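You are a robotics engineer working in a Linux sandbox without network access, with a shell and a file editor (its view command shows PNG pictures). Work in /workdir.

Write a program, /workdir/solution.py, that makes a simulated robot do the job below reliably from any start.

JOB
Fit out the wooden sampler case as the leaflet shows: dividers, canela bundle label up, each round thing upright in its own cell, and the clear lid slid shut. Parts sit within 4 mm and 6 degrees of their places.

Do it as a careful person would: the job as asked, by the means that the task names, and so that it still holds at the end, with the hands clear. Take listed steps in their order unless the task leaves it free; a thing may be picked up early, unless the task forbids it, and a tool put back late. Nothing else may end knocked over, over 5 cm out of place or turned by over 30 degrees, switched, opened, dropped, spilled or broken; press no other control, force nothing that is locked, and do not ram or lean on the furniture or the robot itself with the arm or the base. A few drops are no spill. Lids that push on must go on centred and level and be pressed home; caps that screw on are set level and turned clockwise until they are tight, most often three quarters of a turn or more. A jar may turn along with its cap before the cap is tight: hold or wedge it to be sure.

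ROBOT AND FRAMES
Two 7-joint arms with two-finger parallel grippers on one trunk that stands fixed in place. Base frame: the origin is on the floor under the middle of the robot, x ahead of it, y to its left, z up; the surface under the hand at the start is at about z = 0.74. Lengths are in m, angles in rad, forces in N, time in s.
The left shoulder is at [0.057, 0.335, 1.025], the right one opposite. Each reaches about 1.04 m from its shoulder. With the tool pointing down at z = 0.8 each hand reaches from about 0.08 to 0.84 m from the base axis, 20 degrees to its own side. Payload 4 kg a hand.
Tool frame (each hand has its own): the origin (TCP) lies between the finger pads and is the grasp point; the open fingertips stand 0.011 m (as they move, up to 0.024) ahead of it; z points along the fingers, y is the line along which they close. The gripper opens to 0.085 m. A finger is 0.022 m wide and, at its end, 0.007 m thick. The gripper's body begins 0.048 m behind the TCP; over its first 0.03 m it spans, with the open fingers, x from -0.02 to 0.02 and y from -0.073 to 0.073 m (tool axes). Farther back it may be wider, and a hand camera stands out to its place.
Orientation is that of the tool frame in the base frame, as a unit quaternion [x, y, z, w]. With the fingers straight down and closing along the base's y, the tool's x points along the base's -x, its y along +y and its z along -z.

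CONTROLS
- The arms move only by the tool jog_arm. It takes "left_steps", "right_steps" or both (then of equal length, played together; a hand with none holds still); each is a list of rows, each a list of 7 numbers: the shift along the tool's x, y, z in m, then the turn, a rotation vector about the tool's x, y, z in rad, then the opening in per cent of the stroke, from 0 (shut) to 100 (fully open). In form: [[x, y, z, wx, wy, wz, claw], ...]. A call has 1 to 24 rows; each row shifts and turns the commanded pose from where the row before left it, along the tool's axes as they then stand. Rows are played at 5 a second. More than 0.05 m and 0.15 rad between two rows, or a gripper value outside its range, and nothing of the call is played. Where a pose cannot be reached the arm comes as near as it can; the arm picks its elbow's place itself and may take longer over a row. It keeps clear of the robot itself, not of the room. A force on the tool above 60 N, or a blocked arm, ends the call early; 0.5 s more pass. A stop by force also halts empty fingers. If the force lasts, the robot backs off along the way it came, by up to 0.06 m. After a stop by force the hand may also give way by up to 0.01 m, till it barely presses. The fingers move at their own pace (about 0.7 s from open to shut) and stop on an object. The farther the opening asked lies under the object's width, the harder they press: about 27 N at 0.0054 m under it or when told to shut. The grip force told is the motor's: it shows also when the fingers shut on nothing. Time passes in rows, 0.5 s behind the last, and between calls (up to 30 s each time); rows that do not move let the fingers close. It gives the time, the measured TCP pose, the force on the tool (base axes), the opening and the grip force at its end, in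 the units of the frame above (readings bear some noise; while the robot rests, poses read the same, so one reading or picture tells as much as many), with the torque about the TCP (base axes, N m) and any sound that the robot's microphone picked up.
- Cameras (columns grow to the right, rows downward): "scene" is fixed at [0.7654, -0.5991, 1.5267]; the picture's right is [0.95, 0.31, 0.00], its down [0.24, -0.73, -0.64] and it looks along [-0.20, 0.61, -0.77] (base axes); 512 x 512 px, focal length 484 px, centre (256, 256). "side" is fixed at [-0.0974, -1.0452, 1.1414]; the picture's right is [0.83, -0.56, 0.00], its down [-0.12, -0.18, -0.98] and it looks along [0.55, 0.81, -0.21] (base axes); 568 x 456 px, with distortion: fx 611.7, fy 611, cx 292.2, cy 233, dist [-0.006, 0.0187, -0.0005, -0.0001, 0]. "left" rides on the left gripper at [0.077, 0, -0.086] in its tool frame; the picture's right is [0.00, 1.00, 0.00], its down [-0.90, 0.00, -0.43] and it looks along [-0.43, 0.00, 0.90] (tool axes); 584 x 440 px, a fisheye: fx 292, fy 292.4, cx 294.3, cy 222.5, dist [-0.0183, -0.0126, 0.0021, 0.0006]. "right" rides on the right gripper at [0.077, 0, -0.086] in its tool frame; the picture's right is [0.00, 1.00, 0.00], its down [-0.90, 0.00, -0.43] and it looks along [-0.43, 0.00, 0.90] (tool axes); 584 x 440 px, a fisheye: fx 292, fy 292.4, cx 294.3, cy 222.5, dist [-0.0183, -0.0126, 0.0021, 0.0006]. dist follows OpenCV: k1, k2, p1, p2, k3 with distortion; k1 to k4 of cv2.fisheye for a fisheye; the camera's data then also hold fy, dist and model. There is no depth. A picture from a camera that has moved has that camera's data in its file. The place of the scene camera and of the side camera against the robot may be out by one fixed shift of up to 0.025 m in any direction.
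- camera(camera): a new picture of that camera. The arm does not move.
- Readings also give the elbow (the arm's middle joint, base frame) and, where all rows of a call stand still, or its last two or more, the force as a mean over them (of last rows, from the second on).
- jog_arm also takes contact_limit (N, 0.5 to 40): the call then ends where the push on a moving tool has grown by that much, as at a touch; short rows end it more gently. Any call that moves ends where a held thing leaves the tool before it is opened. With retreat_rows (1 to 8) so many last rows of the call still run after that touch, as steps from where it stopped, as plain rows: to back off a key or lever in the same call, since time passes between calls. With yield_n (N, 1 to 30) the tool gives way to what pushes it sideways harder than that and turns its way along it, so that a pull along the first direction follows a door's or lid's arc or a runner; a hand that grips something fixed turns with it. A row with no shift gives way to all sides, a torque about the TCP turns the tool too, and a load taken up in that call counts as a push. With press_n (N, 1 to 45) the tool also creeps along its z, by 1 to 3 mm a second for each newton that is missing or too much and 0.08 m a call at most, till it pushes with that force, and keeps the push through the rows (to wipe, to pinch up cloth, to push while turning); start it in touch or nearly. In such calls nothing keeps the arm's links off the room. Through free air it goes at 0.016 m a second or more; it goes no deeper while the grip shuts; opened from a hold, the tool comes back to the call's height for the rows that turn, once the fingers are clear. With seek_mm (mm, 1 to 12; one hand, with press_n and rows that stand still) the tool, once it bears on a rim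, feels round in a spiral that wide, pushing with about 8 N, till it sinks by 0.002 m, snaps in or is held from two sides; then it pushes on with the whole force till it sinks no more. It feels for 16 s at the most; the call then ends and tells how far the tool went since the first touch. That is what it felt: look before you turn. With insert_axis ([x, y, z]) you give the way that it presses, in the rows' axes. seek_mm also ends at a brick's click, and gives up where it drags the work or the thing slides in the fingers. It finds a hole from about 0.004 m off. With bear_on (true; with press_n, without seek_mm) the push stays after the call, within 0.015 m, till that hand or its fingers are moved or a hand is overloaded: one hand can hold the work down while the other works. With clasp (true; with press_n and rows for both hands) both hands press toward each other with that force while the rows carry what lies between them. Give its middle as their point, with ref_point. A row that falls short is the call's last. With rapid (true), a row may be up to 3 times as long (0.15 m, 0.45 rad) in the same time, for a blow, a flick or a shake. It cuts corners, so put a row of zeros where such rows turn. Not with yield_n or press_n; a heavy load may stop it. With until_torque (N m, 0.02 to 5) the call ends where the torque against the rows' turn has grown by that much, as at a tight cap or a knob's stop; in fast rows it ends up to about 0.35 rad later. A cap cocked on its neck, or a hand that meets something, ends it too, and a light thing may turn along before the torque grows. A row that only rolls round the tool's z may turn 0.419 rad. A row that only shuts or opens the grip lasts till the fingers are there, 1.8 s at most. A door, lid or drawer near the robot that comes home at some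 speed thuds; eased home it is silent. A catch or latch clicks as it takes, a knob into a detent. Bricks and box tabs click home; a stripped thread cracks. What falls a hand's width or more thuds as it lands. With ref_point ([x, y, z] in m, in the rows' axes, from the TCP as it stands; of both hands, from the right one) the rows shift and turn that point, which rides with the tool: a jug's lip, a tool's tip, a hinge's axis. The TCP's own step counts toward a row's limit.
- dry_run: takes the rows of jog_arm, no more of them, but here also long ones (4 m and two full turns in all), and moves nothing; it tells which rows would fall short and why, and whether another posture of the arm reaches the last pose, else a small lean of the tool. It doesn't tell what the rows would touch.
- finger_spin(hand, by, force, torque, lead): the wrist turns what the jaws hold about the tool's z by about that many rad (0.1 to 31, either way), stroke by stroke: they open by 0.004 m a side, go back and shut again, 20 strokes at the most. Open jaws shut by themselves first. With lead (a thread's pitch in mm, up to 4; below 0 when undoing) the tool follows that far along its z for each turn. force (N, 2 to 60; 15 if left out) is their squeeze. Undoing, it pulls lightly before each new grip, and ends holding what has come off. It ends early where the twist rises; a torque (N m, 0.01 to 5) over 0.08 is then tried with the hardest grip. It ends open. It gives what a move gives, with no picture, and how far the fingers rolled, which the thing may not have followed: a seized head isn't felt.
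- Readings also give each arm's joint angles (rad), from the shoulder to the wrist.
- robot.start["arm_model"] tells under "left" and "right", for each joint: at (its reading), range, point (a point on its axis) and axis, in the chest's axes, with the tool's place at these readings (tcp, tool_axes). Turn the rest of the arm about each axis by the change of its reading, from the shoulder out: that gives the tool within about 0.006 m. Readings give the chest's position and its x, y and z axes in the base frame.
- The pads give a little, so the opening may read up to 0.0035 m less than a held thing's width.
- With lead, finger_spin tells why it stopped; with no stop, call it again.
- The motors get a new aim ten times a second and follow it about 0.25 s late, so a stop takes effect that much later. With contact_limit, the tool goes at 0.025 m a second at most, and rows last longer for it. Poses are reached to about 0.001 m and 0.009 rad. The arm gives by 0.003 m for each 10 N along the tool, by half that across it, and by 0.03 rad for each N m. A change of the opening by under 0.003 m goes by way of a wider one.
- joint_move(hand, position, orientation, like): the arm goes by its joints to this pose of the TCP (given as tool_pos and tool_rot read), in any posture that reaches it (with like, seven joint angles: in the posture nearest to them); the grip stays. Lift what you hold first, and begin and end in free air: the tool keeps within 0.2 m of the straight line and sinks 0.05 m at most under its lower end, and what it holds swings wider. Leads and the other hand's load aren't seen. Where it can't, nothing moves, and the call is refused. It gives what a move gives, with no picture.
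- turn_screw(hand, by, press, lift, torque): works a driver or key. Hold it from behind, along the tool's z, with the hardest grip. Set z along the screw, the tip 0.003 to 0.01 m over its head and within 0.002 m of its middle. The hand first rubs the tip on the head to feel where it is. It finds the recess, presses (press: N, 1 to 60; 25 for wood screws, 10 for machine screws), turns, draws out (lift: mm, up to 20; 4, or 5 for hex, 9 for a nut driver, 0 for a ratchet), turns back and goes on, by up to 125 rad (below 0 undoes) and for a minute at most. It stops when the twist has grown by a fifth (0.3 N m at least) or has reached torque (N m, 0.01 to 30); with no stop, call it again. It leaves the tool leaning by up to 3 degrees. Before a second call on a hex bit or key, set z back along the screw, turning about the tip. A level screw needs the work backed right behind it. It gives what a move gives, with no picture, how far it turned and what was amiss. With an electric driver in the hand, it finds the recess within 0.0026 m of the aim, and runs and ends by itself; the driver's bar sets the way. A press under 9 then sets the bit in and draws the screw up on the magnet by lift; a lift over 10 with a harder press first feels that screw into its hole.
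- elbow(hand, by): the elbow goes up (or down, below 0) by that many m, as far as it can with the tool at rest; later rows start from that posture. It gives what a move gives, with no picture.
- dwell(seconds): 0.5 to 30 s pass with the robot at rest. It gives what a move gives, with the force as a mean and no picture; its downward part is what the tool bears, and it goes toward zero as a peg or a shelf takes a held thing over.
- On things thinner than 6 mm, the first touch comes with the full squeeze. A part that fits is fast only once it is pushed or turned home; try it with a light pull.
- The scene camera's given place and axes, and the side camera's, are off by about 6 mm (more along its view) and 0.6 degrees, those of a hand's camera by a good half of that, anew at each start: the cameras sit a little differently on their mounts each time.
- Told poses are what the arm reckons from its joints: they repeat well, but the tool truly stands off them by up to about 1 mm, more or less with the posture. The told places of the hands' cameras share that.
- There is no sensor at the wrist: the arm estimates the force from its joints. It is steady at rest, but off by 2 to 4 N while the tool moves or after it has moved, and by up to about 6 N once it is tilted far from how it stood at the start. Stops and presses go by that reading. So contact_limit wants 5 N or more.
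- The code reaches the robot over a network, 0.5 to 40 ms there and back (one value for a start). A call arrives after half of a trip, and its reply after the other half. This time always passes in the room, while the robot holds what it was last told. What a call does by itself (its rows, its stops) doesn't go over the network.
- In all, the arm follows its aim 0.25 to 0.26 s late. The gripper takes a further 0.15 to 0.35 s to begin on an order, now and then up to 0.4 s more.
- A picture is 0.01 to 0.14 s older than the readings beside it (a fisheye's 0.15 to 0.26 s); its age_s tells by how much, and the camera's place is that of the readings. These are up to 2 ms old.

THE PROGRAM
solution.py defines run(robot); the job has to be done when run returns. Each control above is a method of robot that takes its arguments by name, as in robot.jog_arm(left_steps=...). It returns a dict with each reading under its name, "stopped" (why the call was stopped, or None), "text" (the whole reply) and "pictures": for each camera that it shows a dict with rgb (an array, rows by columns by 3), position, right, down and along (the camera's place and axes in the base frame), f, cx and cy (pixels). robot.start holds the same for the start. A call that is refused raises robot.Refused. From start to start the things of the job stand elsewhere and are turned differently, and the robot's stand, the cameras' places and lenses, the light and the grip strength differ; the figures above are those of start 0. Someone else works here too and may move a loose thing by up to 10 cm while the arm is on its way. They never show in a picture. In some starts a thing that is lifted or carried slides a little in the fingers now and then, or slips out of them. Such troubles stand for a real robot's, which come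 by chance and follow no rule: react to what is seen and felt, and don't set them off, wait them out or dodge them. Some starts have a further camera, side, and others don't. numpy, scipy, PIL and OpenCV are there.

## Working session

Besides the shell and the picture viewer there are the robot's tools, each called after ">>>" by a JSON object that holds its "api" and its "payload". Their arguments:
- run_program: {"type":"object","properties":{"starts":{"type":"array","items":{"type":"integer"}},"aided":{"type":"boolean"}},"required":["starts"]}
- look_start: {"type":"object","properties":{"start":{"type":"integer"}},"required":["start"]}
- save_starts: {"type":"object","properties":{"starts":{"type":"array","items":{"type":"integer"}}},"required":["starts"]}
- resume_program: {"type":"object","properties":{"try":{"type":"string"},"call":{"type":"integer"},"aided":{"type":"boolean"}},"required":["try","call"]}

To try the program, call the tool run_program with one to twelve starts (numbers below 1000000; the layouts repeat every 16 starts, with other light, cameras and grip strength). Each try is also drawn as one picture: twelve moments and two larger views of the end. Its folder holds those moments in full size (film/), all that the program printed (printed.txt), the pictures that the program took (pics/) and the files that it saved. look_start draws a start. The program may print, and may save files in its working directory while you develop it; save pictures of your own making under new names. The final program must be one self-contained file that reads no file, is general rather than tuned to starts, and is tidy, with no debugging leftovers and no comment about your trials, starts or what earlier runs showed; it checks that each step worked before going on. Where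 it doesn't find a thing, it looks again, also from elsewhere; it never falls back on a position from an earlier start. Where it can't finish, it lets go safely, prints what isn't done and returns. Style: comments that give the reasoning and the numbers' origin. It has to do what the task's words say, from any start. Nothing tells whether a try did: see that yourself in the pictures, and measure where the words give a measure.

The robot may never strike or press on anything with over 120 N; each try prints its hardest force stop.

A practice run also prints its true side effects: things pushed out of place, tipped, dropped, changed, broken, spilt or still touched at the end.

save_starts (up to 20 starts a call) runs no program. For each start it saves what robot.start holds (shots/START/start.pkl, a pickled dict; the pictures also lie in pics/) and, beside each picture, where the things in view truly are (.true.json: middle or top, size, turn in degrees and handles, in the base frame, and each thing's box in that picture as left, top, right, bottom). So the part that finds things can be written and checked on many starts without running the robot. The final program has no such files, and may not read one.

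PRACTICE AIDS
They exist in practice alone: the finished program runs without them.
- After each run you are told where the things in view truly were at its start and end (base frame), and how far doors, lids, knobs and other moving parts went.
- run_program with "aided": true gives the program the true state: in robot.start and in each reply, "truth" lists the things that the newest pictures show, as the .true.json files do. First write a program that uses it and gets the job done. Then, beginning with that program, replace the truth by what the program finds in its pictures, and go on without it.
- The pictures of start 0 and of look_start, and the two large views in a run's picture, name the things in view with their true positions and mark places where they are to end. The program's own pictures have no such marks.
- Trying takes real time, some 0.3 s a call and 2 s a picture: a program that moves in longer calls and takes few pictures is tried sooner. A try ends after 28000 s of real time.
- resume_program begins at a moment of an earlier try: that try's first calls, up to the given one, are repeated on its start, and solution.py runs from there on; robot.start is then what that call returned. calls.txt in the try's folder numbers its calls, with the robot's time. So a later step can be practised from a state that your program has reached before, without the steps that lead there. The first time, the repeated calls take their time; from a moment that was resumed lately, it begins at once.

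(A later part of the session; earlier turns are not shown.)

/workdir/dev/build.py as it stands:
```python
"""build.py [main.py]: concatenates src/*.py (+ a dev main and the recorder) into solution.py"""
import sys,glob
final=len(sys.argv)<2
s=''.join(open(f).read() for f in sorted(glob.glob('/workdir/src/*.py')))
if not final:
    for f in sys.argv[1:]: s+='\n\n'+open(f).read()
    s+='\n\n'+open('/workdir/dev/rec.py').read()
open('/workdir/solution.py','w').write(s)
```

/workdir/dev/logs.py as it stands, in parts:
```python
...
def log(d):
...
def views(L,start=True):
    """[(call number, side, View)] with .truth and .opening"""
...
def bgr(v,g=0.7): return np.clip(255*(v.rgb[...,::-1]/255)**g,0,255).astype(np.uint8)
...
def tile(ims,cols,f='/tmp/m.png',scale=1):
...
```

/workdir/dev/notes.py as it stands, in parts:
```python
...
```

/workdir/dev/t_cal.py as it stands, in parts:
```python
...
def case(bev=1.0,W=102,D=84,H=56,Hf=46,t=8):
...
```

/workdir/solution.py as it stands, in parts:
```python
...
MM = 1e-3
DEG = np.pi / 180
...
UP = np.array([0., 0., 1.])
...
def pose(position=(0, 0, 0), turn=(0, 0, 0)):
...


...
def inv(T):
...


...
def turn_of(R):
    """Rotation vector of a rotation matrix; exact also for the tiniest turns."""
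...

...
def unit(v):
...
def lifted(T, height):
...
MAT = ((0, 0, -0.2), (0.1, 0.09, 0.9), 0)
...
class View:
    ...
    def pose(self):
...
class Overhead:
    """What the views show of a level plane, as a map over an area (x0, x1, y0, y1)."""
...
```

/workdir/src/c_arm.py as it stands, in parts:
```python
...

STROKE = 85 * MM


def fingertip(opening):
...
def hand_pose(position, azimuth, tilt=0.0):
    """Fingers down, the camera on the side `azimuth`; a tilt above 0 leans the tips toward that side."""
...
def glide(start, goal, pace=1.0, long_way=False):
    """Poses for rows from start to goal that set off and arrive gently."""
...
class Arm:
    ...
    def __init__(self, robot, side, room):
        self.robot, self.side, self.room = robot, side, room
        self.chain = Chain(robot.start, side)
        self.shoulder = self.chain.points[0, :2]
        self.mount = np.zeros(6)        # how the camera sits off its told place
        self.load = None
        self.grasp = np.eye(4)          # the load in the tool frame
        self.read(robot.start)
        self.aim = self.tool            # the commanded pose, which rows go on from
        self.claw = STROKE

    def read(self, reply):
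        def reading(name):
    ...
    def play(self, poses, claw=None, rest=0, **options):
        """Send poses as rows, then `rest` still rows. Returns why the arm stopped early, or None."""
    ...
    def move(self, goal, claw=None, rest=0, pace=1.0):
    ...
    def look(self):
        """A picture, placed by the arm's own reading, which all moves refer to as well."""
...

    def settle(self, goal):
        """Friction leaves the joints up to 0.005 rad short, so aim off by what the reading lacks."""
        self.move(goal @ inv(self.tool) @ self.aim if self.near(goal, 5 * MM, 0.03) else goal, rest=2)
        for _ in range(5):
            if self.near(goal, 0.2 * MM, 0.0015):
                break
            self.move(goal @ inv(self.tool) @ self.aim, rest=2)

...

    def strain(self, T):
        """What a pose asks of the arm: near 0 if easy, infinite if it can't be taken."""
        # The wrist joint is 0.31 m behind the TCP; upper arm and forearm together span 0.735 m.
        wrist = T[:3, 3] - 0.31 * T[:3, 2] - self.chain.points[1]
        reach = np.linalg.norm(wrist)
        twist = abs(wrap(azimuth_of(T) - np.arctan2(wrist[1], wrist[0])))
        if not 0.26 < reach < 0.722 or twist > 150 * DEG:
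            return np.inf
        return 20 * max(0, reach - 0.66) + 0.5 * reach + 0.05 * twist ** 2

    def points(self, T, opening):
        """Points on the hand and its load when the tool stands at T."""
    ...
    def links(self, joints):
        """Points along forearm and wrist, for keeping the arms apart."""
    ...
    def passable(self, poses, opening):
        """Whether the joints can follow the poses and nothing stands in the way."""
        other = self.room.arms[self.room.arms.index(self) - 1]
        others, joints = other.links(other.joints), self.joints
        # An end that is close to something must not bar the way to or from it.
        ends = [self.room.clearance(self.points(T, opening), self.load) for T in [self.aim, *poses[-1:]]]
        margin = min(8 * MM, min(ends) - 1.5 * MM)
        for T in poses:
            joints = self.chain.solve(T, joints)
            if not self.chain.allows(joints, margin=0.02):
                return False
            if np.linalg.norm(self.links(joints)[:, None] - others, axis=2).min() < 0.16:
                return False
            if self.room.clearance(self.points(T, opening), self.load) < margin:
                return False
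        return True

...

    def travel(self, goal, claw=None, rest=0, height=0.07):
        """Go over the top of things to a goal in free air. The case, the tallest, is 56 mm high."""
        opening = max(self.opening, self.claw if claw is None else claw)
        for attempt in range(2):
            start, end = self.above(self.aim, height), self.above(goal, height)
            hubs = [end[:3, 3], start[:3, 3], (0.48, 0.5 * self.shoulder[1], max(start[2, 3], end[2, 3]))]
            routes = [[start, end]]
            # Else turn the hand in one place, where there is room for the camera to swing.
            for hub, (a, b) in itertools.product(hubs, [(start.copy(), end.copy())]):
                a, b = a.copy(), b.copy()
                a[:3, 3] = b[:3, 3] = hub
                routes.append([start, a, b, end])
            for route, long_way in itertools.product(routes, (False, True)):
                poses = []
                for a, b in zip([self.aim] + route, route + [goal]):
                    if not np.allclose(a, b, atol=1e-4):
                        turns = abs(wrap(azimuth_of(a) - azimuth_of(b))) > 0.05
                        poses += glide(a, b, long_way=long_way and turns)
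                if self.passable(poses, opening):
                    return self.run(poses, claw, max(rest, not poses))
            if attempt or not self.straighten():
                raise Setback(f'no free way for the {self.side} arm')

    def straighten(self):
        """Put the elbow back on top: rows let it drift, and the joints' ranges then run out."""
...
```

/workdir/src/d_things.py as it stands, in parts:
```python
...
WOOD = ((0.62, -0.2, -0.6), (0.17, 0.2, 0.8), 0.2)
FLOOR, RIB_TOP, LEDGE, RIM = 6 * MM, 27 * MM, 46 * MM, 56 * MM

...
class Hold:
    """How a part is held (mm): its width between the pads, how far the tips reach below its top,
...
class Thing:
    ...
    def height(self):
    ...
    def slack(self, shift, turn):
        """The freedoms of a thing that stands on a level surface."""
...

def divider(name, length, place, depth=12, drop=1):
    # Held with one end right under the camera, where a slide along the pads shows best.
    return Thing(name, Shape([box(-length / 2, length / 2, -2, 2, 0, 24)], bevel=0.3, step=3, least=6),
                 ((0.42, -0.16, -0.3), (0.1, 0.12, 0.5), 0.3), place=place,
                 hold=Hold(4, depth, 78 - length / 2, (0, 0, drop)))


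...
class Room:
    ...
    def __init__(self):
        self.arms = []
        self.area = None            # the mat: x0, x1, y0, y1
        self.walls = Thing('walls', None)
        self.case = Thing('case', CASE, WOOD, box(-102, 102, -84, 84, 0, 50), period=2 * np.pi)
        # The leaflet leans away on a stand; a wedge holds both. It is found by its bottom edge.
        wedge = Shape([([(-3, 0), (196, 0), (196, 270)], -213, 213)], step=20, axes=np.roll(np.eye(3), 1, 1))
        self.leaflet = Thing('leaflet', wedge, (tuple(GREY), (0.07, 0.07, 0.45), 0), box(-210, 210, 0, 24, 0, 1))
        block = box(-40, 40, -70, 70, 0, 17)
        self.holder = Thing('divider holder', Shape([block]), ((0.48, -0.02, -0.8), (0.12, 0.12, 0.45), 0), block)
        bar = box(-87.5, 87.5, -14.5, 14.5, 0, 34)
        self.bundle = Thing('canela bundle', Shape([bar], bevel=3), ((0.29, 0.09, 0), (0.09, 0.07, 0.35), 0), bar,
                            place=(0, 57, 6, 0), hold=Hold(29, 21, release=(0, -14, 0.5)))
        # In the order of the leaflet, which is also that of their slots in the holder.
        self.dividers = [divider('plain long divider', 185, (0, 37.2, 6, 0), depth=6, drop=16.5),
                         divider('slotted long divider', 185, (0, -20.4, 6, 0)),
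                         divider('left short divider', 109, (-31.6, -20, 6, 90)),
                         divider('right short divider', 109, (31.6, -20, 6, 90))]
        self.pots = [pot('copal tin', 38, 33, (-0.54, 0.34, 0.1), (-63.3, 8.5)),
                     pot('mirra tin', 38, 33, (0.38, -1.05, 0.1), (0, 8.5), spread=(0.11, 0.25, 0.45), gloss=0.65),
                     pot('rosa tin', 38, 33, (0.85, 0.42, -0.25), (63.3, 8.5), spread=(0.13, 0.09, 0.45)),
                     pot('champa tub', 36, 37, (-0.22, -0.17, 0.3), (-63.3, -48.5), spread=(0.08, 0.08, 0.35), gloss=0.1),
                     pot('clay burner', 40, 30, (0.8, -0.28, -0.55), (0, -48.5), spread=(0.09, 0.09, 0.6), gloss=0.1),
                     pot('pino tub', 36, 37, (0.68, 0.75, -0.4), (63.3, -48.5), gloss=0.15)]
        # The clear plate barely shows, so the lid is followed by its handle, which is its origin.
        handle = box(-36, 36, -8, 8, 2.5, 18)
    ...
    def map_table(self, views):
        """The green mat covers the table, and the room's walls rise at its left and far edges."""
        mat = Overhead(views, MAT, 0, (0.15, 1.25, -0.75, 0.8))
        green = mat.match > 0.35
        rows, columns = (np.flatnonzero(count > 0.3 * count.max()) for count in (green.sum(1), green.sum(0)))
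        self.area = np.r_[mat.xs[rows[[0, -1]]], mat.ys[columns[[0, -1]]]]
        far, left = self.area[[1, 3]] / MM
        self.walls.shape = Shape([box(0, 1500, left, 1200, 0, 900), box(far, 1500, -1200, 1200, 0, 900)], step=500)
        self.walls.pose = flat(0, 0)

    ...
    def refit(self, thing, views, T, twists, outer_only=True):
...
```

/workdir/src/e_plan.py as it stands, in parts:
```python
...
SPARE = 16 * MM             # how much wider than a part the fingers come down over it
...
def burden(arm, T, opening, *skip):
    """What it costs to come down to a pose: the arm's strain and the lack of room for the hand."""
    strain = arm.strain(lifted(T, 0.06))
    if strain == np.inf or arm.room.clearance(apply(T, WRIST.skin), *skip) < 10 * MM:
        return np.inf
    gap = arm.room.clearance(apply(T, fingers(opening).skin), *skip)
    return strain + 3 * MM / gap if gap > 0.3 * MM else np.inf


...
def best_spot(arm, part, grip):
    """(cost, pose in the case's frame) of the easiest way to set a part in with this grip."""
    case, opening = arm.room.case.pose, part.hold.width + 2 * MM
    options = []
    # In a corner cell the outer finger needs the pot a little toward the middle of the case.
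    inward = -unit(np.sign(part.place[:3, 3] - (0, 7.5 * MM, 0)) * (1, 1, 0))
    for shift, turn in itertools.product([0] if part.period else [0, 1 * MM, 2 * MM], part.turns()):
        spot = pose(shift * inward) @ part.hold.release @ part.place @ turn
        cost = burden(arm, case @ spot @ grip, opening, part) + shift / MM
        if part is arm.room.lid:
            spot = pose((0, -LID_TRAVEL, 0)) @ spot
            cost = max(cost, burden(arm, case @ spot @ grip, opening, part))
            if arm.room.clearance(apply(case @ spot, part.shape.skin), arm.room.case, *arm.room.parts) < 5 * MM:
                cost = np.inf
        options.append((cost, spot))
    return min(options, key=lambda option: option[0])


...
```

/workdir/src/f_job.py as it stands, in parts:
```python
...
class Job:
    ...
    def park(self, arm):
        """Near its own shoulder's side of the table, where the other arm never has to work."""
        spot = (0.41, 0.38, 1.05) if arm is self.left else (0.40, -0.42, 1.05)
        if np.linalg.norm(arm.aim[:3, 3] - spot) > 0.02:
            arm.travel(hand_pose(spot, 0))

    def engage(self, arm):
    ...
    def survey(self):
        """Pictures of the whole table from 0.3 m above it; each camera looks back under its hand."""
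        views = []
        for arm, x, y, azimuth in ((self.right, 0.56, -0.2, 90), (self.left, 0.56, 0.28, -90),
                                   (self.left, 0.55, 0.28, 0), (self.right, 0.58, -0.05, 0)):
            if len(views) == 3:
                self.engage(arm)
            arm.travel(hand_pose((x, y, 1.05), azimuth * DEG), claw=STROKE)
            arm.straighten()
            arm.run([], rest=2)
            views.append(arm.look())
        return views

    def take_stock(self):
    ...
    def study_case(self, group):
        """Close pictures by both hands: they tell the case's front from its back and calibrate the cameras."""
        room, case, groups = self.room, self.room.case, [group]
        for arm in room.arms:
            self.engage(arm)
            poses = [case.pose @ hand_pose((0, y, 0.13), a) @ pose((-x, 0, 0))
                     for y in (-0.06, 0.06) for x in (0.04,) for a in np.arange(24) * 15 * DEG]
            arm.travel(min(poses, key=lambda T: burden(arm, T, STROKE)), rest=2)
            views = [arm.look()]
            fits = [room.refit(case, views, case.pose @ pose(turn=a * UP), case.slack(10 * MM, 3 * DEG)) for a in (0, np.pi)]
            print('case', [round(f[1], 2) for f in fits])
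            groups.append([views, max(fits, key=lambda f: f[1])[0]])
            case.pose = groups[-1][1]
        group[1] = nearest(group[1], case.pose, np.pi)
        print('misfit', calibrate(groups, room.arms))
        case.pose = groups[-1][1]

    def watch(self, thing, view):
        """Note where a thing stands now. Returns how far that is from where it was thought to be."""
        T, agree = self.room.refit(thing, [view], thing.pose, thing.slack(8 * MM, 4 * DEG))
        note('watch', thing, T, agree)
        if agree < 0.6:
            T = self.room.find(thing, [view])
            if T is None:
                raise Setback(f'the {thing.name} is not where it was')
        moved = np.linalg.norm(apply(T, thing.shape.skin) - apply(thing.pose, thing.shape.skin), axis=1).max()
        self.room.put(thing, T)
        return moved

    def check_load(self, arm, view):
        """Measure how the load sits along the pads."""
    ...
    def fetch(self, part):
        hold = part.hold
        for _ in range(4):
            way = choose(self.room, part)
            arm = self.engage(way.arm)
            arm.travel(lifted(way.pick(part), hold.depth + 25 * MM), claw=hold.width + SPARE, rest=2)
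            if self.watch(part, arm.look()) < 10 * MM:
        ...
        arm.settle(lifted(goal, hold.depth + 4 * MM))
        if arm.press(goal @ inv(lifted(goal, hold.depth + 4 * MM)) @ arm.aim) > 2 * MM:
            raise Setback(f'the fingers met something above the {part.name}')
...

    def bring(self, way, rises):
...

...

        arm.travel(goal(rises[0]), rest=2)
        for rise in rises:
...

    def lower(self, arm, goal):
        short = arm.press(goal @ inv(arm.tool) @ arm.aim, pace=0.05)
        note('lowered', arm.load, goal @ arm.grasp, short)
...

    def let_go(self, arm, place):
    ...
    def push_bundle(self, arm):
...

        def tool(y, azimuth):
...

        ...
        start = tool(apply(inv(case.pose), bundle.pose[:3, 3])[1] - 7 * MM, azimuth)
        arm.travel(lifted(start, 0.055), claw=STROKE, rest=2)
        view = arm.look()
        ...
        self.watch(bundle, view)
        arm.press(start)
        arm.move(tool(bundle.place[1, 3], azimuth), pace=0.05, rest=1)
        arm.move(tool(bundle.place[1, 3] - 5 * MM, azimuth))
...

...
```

View /tmp/layouts.png

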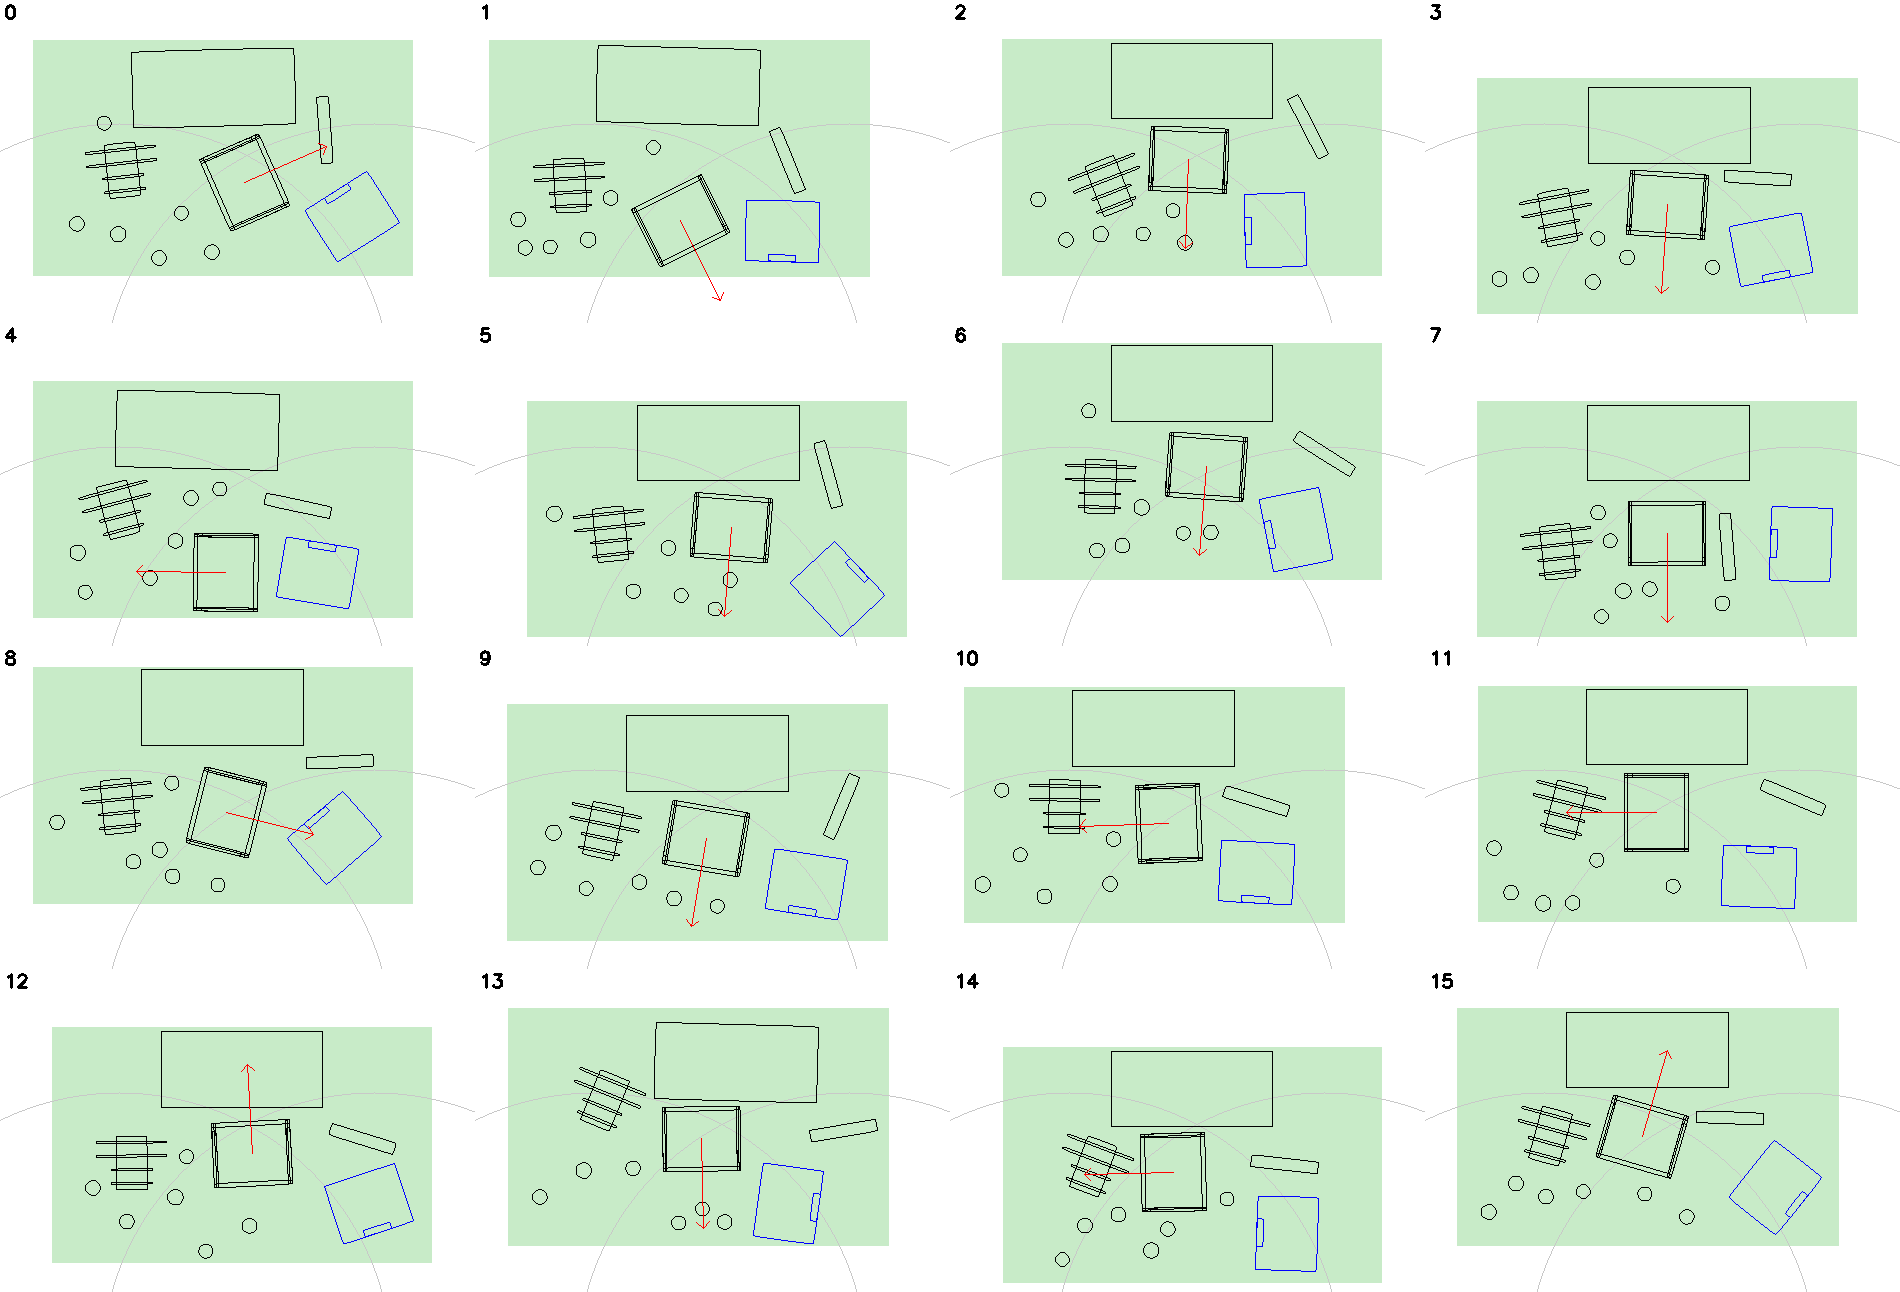

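```bash
cd /workdir/dev && cat > a.py <<'E'
from logs import *
L=log('010'); V={v.n:v for v in views(L,False)}
ims=[]
for n,(x,y) in ((78,(150,120)),(174,(150,60)),(237,(150,60)),(255,(150,60))):
    v=V[n]; ims.append(cv2.resize(bgr(v,.6),None,fx=1.5,fy=1.5,interpolation=cv2.INTER_CUBIC))
tile(ims,2)
E
python3 a.py; cat ../runs/004_start13/printed.txt | tail -20; cat ../runs/005_start14/printed.txt | tail -20
```

```text
right_elbow: [0.315, -0.2331, 1.345]
chest position: [0.0001, -0.0003, 1.0247]
chest axes: [[1.0, 0.0, 0.0], [0.0, 1.0, 0.0], [0.0, 0.0, 1.0]]
 right t 16.9 pos [ 0.551  -0.0462  0.9399] err [ 0.  -0.2 -0.1] [ 2. -1.  3.] F [0.4, 0.9, -1.4] open 0.0 24.5 q [0.384, 0.712, -0.269, 1.194, 0.182, 1.257, 1.501]
push right t 22.5 pos [ 0.6522 -0.0381  0.8161] err [-0.4 -0.1  0.7] [ 0.  0. -1.] F [-0.9, -0.1, -0.9] open 0.0 23.1 q [0.304, 1.094, -0.442, 0.86, 0.412, 1.257, 2.506]
ztip 0.051 0 tcp to wall -0.04181502859272157 moved [-0.016  0.043  0.   ] -87.0
push right t 28.9 pos [0.6368 0.0191 0.8106] err [-0.4 -1.   1.2] [ 2.  0. -1.] F [0.2, 0.7, 1.4] open 0.0 24.0 q [0.405, 1.138, -0.436, 0.771, 0.408, 1.292, 2.461]
ztip 0.045 0 tcp to wall 0.013086463000090656 moved [ 0.001 -0.012  0.   ] -88.0
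push right t 35.1 pos [0.6385 0.0074 0.7985] err [ 0.3 -0.7  1.1] [ 2.  0. -1.] F [0.4, 0.4, -0.7] open 0.0 24.5 q [0.382, 1.138, -0.433, 0.815, 0.412, 1.251, 2.466]
ztip 0.033 0 tcp to wall 0.01336185060050464 moved [ 0.001 -0.012  0.   ] -88.0
push right t 41.4 pos [ 0.639  -0.0053  0.7854] err [-0.2 -1.4  1. ] [ 2.  0. -1.] F [-0.4, -0.1, 0.3] open 0.0 24.5 q [0.36, 1.138, -0.431, 0.864, 0.415, 1.208, 2.471]
ztip 0.02 0 tcp to wall 0.014643608927278201 moved [ 0.    -0.014  0.   ] -88.0
push right t 50.0 pos [ 0.6397 -0.0195  0.7976] err [ 0.5 -1.6  0.2] [ 1.  1. -1.] F [-0.4, 0.9, -0.5] open 0.0 23.9 q [0.421, 1.075, -0.183, 0.899, 0.173, 1.182, 1.031]
ztip 0.033 -1.5707963267948966 tcp to wall 0.012455418956846945 moved [ 0.001 -0.012  0.   ] -88.0
grip right t 57.1 pos [ 0.6402 -0.0366  0.7904] err [-0.2 -0.7  1. ] [ 0. -2. -1.] F [0.0, 0.2, -0.4] open 0.0088 29.6 q [0.29, 1.103, -0.473, 0.946, 0.457, 1.18, 2.477]
lift right t 59.6 pos [ 0.6403 -0.0381  0.8492] err [-0.1 -2.2 -0.2] [-0.  2. -1.] F [-0.2, 0.3, -4.7] open 0.0088 29.8 q [0.29, 1.04, -0.49, 0.887, 0.435, 1.3, 2.499]
[{'name': 'wooden sampler case', 'centre': [0.637, 0.06, 0.826], 'size': [0.204, 0.168, 0.056], 'yaw': -88.0, 'tilt': 1, 'foot_top_z': [0.797, 0.855]}]
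 right t 63.2 pos [0.5085 0.0395 0.8497] err [-0.6 -1.8  0.3] [0. 0. 3.] F [0.6, 0.9, -2.9] open 0.0088 29.7 q [0.522, 0.846, -0.325, 1.255, 0.274, 1.082, 1.506]
down right t 65.5 pos [0.5113 0.0417 0.8013] err [ 2.2  0.4 10.9] [ 23. -35.  -2.] F [-2.7, -1.8, 12.2] open 0.0092 30.0 q [0.531, 0.892, -0.304, 1.337, 0.309, 0.916, 1.47]
(array([0.582, 0.112, 0.74 ]), np.float64(-2.321287905152458)) [0.577 0.112 0.74 ] -2.33588974175501
 left t 51.4 pos [0.5875 0.0624 0.864 ] err [ 23.5  -0.6 -16. ] [   3.    3. -624.] F [0.2, 1.5, 1.9] open 0.0851 0.1 q [1.009, 1.374, 1.77, 1.225, -1.445, 1.824, -3.065]
 left t 52.1 pos [0.5865 0.0621 0.8636] err [22.5 -0.9  3.6] [    2.     5. -1394.] F [0.5, 1.4, 1.9] open 0.0851 0.1 q [1.007, 1.403, 1.82, 1.229, -1.489, 1.862, -3.061]
 left t 52.8 pos [0.5837 0.061  0.8846] err [ 19.7  -2.  -75.4] [    0.     3. -1402.] F [1.3, 0.8, 3.0] open 0.0851 0.1 q [1.011, 1.349, 1.799, 1.211, -1.435, 1.861, -3.063]
 left t 53.6 pos [0.5837 0.0617 0.8838] err [39.7 -1.3  3.8] [    6.     3. -2230.] F [2.1, 1.4, 2.1] open 0.0851 0.1 q [0.995, 1.426, 1.936, 1.218, -1.552, 1.958, -3.058]
 left t 54.4 pos [0.5835 0.0613 0.8834] err [79.5 -1.7 23.4] [    3.     6. -2932.] F [1.4, 1.8, 2.6] open 0.0851 0.0 q [0.995, 1.426, 1.934, 1.218, -1.553, 1.958, -3.058]
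 left t 57.7 pos [0.5249 0.0483 0.9037] err [-39.1 -14.7  23.7] [   -2.    -2. -2930.] F [2.0, 0.3, 3.0] open 0.0851 0.1 q [1.175, 1.134, 1.564, 1.391, -1.14, 1.642, -1.552]
 left t 61.5 pos [ 0.538  -0.0464  0.883 ] err [ -42.  -320.4   23. ] [   6.   -4. 1835.] F [0.6, -0.5, 2.2] open 0.0851 0.1 q [1.169, 1.318, 1.717, 1.112, -1.398, 1.812, -3.056]
 left t 63.8 pos [ 0.538  -0.0457  0.8281] err [ -42.  -319.7   23.1] [   6.   -4. 1835.] F [-0.5, 0.3, 0.6] open 0.0851 0.0 q [1.187, 1.384, 1.658, 1.18, -1.424, 1.723, -3.026]
 left t 66.0 pos [ 0.5381 -0.0464  0.7564] err [ -41.9 -320.4  -48.6] [  6.  -1. 302.] F [-0.3, -0.5, 3.8] open 0.0851 0.2 q [1.197, 1.496, 1.62, 1.223, -1.51, 1.642, -3.047]
 left t 69.0 pos [ 0.5378 -0.046   0.7608] err [ -42.2 -320.   -49.2] [  2.  -4. 301.] F [-0.1, 0.6, 3.5] open 0.0851 0.1 q [1.543, 1.688, 1.777, 1.726, -1.768, 1.299, -2.911]
 left t 76.0 pos [ 0.4539 -0.2135  1.0796] err [   3.9 -353.5  -50.4] [  8.  -1. 309.] F [-0.4, -1.4, 2.1] open 0.0851 0.0 q [1.557, 0.791, 1.389, 1.873, -2.049, 1.258, -1.33]
STOP stopped in row 6 (left hand): the force on the tool passed its limit at 67 N (the readings are from after the stop) (hand on the other arm); the commanded pose is now the measured one
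 right t 77.7 pos [ 0.4114 -0.2227  0.9946] err [0. 0. 0.] [0. 0. 0.] F [-1.3, 0.7, 2.3] open 0.0851 0.0 q [-0.642, 0.382, -1.159, 1.819, 0.309, 1.131, 2.527]
(array([ 0.4114, -0.2227,  0.9946]), array([[-0.9999,  0.0056,  0.0102],
       [ 0.0064,  0.9965,  0.0839],
       [-0.0097,  0.084 , -0.9964]]))
 right t 81.2 pos [ 0.4043 -0.2226  0.9951] err [-7.1  0.1  0.5] [-45. -34.  50.] F [-16.4, 0.1, 4.0] open 0.0851 0.0 q [-0.246, 0.239, -0.723, 1.827, 0.236, 1.131, 1.059]
(array([ 0.4043, -0.2226,  0.9951]), array([[-0.0487,  0.9982,  0.035 ],
       [ 0.9978,  0.0502, -0.0444],
       [-0.0461,  0.0328, -0.9984]]))
```

View /tmp/m.png

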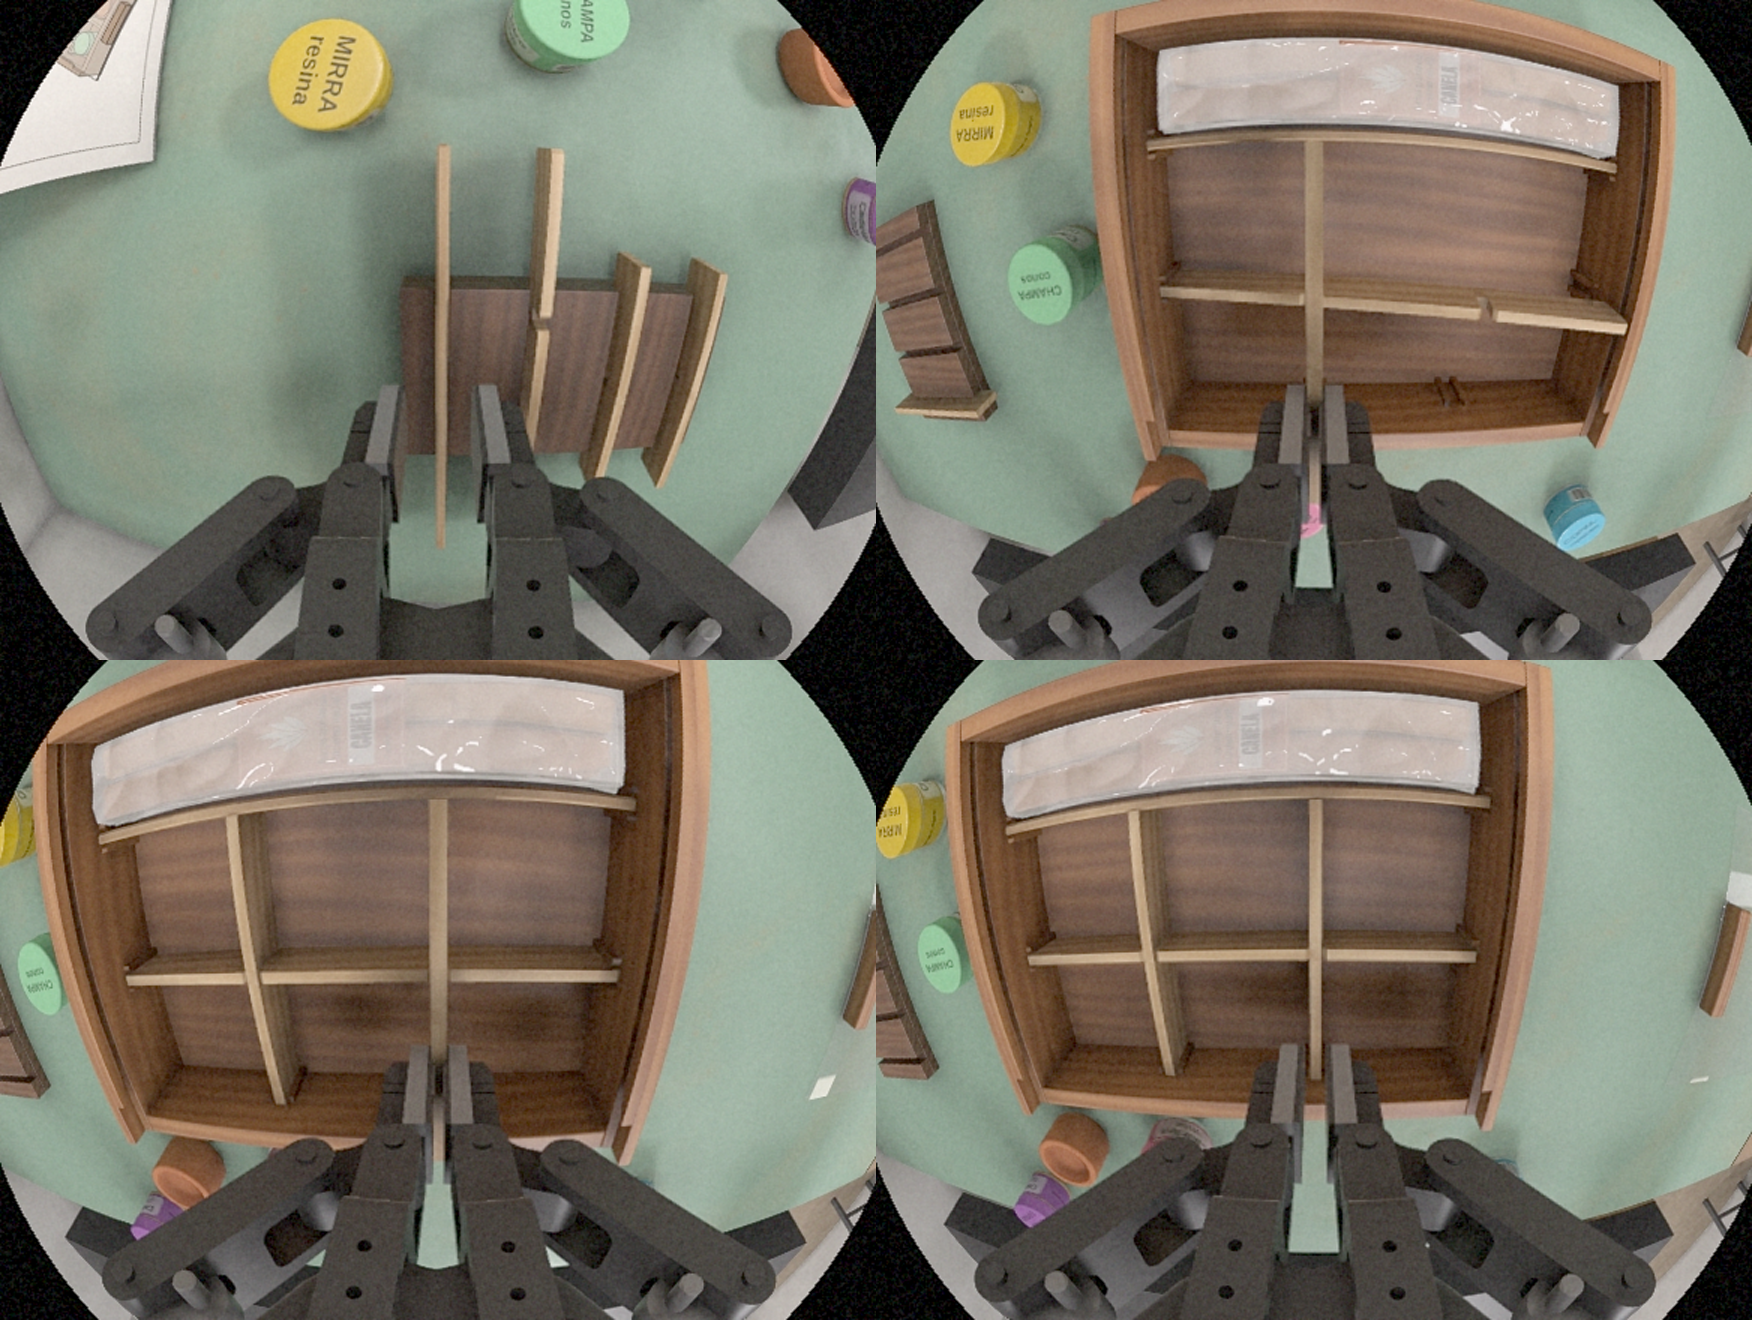

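```bash
cd /workdir && python3 - <<'E'
import re
s=open('src/c_arm.py').read()
old=s[s.index("    def settle(self, goal):"):s.index("    def strain(self, T):")]
new='''    def lack(self, goal):
        """Shift and turn, in base axes, from the measured pose to the goal."""
        return np.r_[goal[:3, 3] - self.tool[:3, 3], turn_of(goal @ inv(self.tool))]

    def onward(self, change):
        """The commanded pose, shifted and turned in base axes."""
        T = pose(turn=change[3:]) @ self.aim
        T[:3, 3] = self.aim[:3, 3] + change[:3]
        return T

    def settle(self, goal, pace=0.3):
        """Come as close to a goal as the arm's steps allow, going by the reading."""
        for _ in range(4):
            lack = self.lack(goal)
            lack[np.abs(lack) < 0.62 * STEP] = 0
            if not lack.any():
                break
            self.move(self.onward(lack), rest=2, pace=pace)

    def rise(self, height, pace=0.3, rest=0):
        self.move(lifted(self.aim, height), rest=rest, pace=pace)

    def press(self, shift, limit=7, pace=0.1):
        """Shift slowly and end at a touch of so many N. Returns how far (m) the tool stayed short."""
        end = self.tool[:3, 3] + shift
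        stop = self.play(glide(self.aim, pose(shift) @ self.aim, pace), rest=1, contact_limit=limit)
        return max((end - self.tool[:3, 3]) @ unit(shift), 0.1 * MM) if stop else 0.0

    def descend(self, goal, limit=7, pace=0.1):
        """Press straight down to the goal's height."""
        return self.press(self.lack(goal)[2] * UP, limit, pace)

'''
s=s.replace(old,new)
s=s.replace('''STROKE = 85 * MM
''','''STROKE = 85 * MM
STEP = np.repeat([1 * MM, 0.5 * DEG], 3)    # the arm follows its aim in steps of this size, in base axes
''')
s=s.replace('''                if self.passable(poses, opening):
                    return self.run(poses, claw, max(rest, not poses))
''','''                if self.passable(poses, opening):
                    self.run(poses, claw, rest=2)
                    # After a stop the commanded pose is known only to a step; readings in free air mend that.
                    self.aim = self.onward(-0.3 * self.lack(self.aim))
                    return
''')
s=s.replace("def travel(self, goal, claw=None, rest=0, height=0.07):","def travel(self, goal, claw=None, height=0.07):")
s=s.replace('''        others, joints = other.links(other.joints), self.joints
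''','''        others, joints = other.links(other.joints), self.joints
        # The elbow is about 0.07 m thick, and the left one works close to the room's wall.
        elbow_limit = max(self.room.area[3] - 0.085, self.links(joints)[0, 1] + 0.005)
''')
s=s.replace('''            if np.linalg.norm(self.links(joints)[:, None] - others, axis=2).min() < 0.16:
                return False
''','''            links = self.links(joints)
            if np.linalg.norm(links[:, None] - others, axis=2).min() < 0.16 or links[0, 1] > elbow_limit:
                return False
''')
s=s.replace('''        self.shoulder = self.chain.points[0, :2]
''','''        self.shoulder = self.chain.points[0, :2]
        # Each arm waits beside its shoulder, out of the other's way; the left one has the wall next to it.
        self.berth = hand_pose((0.40, 0.38, 1.05) if side == 'left' else (0.36, -0.56, 1.05), 0)
''')
open('src/c_arm.py','w').write(s)

s=open('src/d_things.py').read()
s=s.replace("self.area = None            # the mat: x0, x1, y0, y1","self.area = np.array([0.15, 1.25, -0.75, 0.8])      # x0, x1, y0, y1; narrowed to the mat once that is seen")
s=s.replace("mat = Overhead(views, MAT, 0, (0.15, 1.25, -0.75, 0.8))","mat = Overhead(views, MAT, 0, REACHABLE)")
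s=s.replace("self.area = np.array([0.15, 1.25, -0.75, 0.8])      # x0, x1, y0, y1; narrowed to the mat once that is seen","self.area = np.array(REACHABLE)     # narrowed to the mat once that is seen")
s=s.replace('''FLOOR, RIB_TOP,''','''REACHABLE = (0.15, 1.25, -0.75, 0.8)        # x0, x1, y0, y1: more than the arms can reach
FLOOR, RIB_TOP,''')
s=s.replace('''def divider(name, length, place, depth=12, drop=1):
    # Held with one end right under the camera, where a slide along the pads shows best.
''','''def divider(name, length, place, depth=12, ahead=0, drop=0):
''')
s=s.replace("hold=Hold(4, depth, 78 - length / 2, (0, 0, drop)))","hold=Hold(4, depth, ahead, (0, 0, drop)))")
s=s.replace("(-31.6, -20, 6, 90)),","(-31.6, -20, 6, 90), ahead=23.5),").replace("(31.6, -20, 6, 90))]","(31.6, -20, 6, 90), ahead=23.5)]")
open('src/d_things.py','w').write(s)

s=open('src/e_plan.py').read()
s=s.replace("(0, 7.5 * MM, 0)","(0, 8.5 * MM, 0)")
s=s.replace('''    strain = arm.strain(lifted(T, 0.06))
    if strain == np.inf or arm.room''','''    strain = arm.strain(lifted(T, 0.06))
    apart = min(np.linalg.norm(T[:2, 3] - other.berth[:2, 3]) for other in arm.room.arms if other is not arm)
    if strain == np.inf or apart < 0.27 or arm.room''')
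open('src/e_plan.py','w').write(s)

s=open('src/f_job.py').read()
s=s.replace('''        """Near its own shoulder's side of the table, where the other arm never has to work."""
        spot = (0.41, 0.38, 1.05) if arm is self.left else (0.40, -0.42, 1.05)
        if np.linalg.norm(arm.aim[:3, 3] - spot) > 0.02:
            arm.travel(hand_pose(spot, 0))
''','''        if np.linalg.norm(arm.lack(arm.berth)[:3]) > 0.02:
            arm.travel(arm.berth)
''')
s=s.replace(", rest=2)\n            views = [arm.look()]",")\n            views = [arm.look()]")
s=s.replace("claw=hold.width + SPARE, rest=2)","claw=hold.width + SPARE)").replace("arm.travel(goal(rises[0]), rest=2)","arm.travel(goal(rises[0]))").replace("claw=STROKE, rest=2)","claw=STROKE)")
s=s.replace("if arm.press(goal @ inv(lifted(goal, hold.depth + 4 * MM)) @ arm.aim) > 2 * MM:","if arm.descend(goal) > 2 * MM:")
s=s.replace("short = arm.press(goal @ inv(arm.tool) @ arm.aim, pace=0.05)","short = arm.descend(goal, pace=0.05)")
s=s.replace("        arm.press(start)\n","        arm.descend(start)\n")
s=s.replace("T, agree = self.room.refit(thing, [view], thing.pose, thing.slack(8 * MM, 4 * DEG))","T, agree = self.room.refit(thing, [view], thing.pose, thing.slack(8 * MM, 4 * DEG), thing is not self.room.case)")
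open('src/f_job.py','w').write(s)
E
cat > dev/m_lid.py <<'E'
def run(robot):
    job=Job(robot); job.take_stock(); room=job.room; lid,case=room.lid,room.case
    way=job.fetch(lid); arm=way.arm
    print(arm.side, way.cost)
    def goal(y,rise): return lifted(case.pose@pose((0,y,0))@way.spot,rise)@inv(arm.grasp)
    for y,rise in ((0.1,0.06),(0.05,0.06),(0,0.06)):
        arm.travel(goal(y,rise)); v=arm.look(); job.watch(case,v); job.check_load(arm,v)
    arm.settle(goal(0,0.015)); v=arm.look(); job.check_load(arm,v)
    print('down',arm.descend(goal(0,0.0007)),arm.force); arm.look()
    for d in (0.015,0.03,0.05,0.04,0.011,0.003):
        print('push',d,arm.press(case.pose[:3,1]*d,pace=0.1),arm.force); arm.look()
    job.let_go(arm,case.pose@lid.place); arm.rise(0.04,rest=2); arm.look()
E
python3 dev/build.py dev/notes.py dev/m_lid.py; sed -i 's/^def run(robot):\n    job = Job//' solution.py; python3 -c "import ast;ast.parse(open('/workdir/solution.py').read())"
```

```text
(no output)
```

>>> {"api": "run_program", "payload": {"starts": [55,51], "aided": true}}

```text
start 55: the program ran to its end; ended at 51 s after 26 calls; force stops 0; side effects: none; picture: runs/014_start55/film.png
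truly, at the start (base frame, m): wooden sampler case middle [0.545, 0.013, 0.768], turned -90.0 degrees; plain long divider middle [0.552, 0.307, 0.76], turned -84.0 degrees; slotted long divider middle [0.516, 0.303, 0.76], turned -84.0 degrees; short divider middle [0.48, 0.299, 0.76], turned -84.0 degrees; short divider middle [0.445, 0.295, 0.76], turned -84.0 degrees; copal resin tin middle [0.362, -0.132, 0.756], turned -39.0 degrees; mirra resin tin middle [0.602, 0.194, 0.756], turned 81.0 degrees; rosa resin tin middle [0.4, 0.059, 0.756], turned 62.0 degrees; champa cone tub middle [0.527, 0.162, 0.758], turned 95.0 degrees; clay cone burner middle [0.395, 0.128, 0.755], turned -72.0 degrees; pino cone tub middle [0.327, 0.186, 0.758], turned 129.0 degrees; canela bar bundle middle [0.512, -0.146, 0.757], turned -86.0 degrees; clear sliding lid middle [0.517, -0.338, 0.749], turned 178.0 degrees; divider holder middle [0.498, 0.301, 0.748], turned -84.0 degrees; leaflet middle [0.784, 0.013, 0.873], turned -90.0 degrees
truly, at the end (base frame, m): wooden sampler case middle [0.545, 0.013, 0.768], turned -90.0 degrees; plain long divider middle [0.552, 0.307, 0.76], turned -84.0 degrees; slotted long divider middle [0.516, 0.303, 0.76], turned -84.0 degrees; short divider middle [0.48, 0.299, 0.76], turned -84.0 degrees; short divider middle [0.445, 0.295, 0.76], turned -84.0 degrees; copal resin tin middle [0.362, -0.132, 0.756], turned -39.0 degrees; mirra resin tin middle [0.602, 0.194, 0.756], turned 81.0 degrees; rosa resin tin middle [0.4, 0.059, 0.756], turned 62.0 degrees; champa cone tub middle [0.527, 0.162, 0.758], turned 95.0 degrees; clay cone burner middle [0.395, 0.128, 0.755], turned -72.0 degrees; pino cone tub middle [0.327, 0.186, 0.758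], turned 129.0 degrees; canela bar bundle middle [0.512, -0.146, 0.757], turned -86.0 degrees; clear sliding lid middle [0.517, -0.338, 0.749], turned 178.0 degrees; rosa bar bundle middle [0.413, -0.737, 0.753], turned -90.0 degrees; pino bar bundle middle [0.413, -0.803, 0.753], turned -90.0 degrees; leaflet middle [0.784, 0.013, 0.873], turned -90.0 degrees
case [np.float64(0.76), np.float64(0.98)]
case [np.float64(1.0), np.float64(0.86)]
misfit 0.04588723454264053
Traceback (most recent call last):
  File "solution.py", line 1280, in run
    try: _run(REC)
         ~~~~^^^^^
  File "solution.py", line 1255, in run
    way=job.fetch(lid); arm=way.arm
  File "solution.py", line 1124, in fetch
    arm = self.engage(way.arm)
                      ^^^^^^^
AttributeError: 'NoneType' object has no attribute 'arm'

calls 27 t 50.6

start 51: the program ran to its end; ended at 97 s after 59 calls; force stops 0; side effects: sampler lid is still touched; picture: runs/014_start51/film.png
truly, at the start (base frame, m): wooden sampler case middle [0.559, 0.012, 0.768], turned -94.0 degrees; plain long divider middle [0.581, 0.311, 0.76], turned -79.0 degrees; slotted long divider middle [0.546, 0.304, 0.76], turned -79.0 degrees; short divider middle [0.51, 0.297, 0.76], turned -79.0 degrees; short divider middle [0.475, 0.291, 0.76], turned -79.0 degrees; copal resin tin middle [0.357, 0.209, 0.756], turned 117.0 degrees; mirra resin tin middle [0.421, 0.119, 0.756], turned 14.0 degrees; rosa resin tin middle [0.366, 0.456, 0.756], turned 43.0 degrees; champa cone tub middle [0.472, 0.196, 0.758], turned 32.0 degrees; clay cone burner middle [0.374, 0.373, 0.755], turned 104.0 degrees; pino cone tub middle [0.396, -0.106, 0.758], turned 157.0 degrees; canela bar bundle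 middle [0.631, -0.226, 0.757], turned 177.0 degrees; clear sliding lid middle [0.443, -0.259, 0.749], turned -78.0 degrees; divider holder middle [0.528, 0.301, 0.748], turned -79.0 degrees; leaflet middle [0.768, 0.01, 0.873], turned -90.0 degrees
truly, at the end (base frame, m): wooden sampler case middle [0.567, 0.012, 0.768], turned -90.0 degrees; plain long divider middle [0.581, 0.311, 0.76], turned -79.0 degrees; slotted long divider middle [0.546, 0.304, 0.76], turned -79.0 degrees; short divider middle [0.51, 0.297, 0.76], turned -79.0 degrees; short divider middle [0.475, 0.291, 0.76], turned -79.0 degrees; copal resin tin middle [0.357, 0.209, 0.756], turned 117.0 degrees; mirra resin tin middle [0.422, 0.119, 0.756], turned 14.0 degrees; rosa resin tin middle [0.366, 0.456, 0.756], turned 43.0 degrees; champa cone tub middle [0.472, 0.196, 0.758], turned 32.0 degrees; clay cone burner middle [0.374, 0.373, 0.755], turned 104.0 degrees; pino cone tub middle [0.396, -0.106, 0.758], turned 157.0 degrees; canela bar bundle middle [0.631, -0.226, 0.757], turned 177.0 degrees; clear sliding lid middle [0.419, 0.017, 0.829], turned 87.0 degrees; leaflet middle [0.768, 0.01, 0.873], turned -90.0 degrees; divider holder middle [0.528, 0.301, 0.748], turned -79.0 degrees
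case [np.float64(0.78), np.float64(0.96)]
case [np.float64(0.92), np.float64(0.84)]
misfit 0.047793042582487
grip lid 0.0152
right 1.6179321412307708
down 0.0 [ 1.4 -0.8  0.6]
push 0.015 0.0 [ 2.  -0.5 -0.5]
push 0.03 0.0 [ 0.6 -0.2 -0.8]
push 0.05 0.0 [ 0.4  0.1 -0.1]
push 0.04 0.0 [ 0.8  0.8 -2.2]
push 0.011 0.0 [-1.9  0.8 -1.6]
push 0.003 0.0 [-0.9  0.8 -2.5]
calls 60 t 97.4
```

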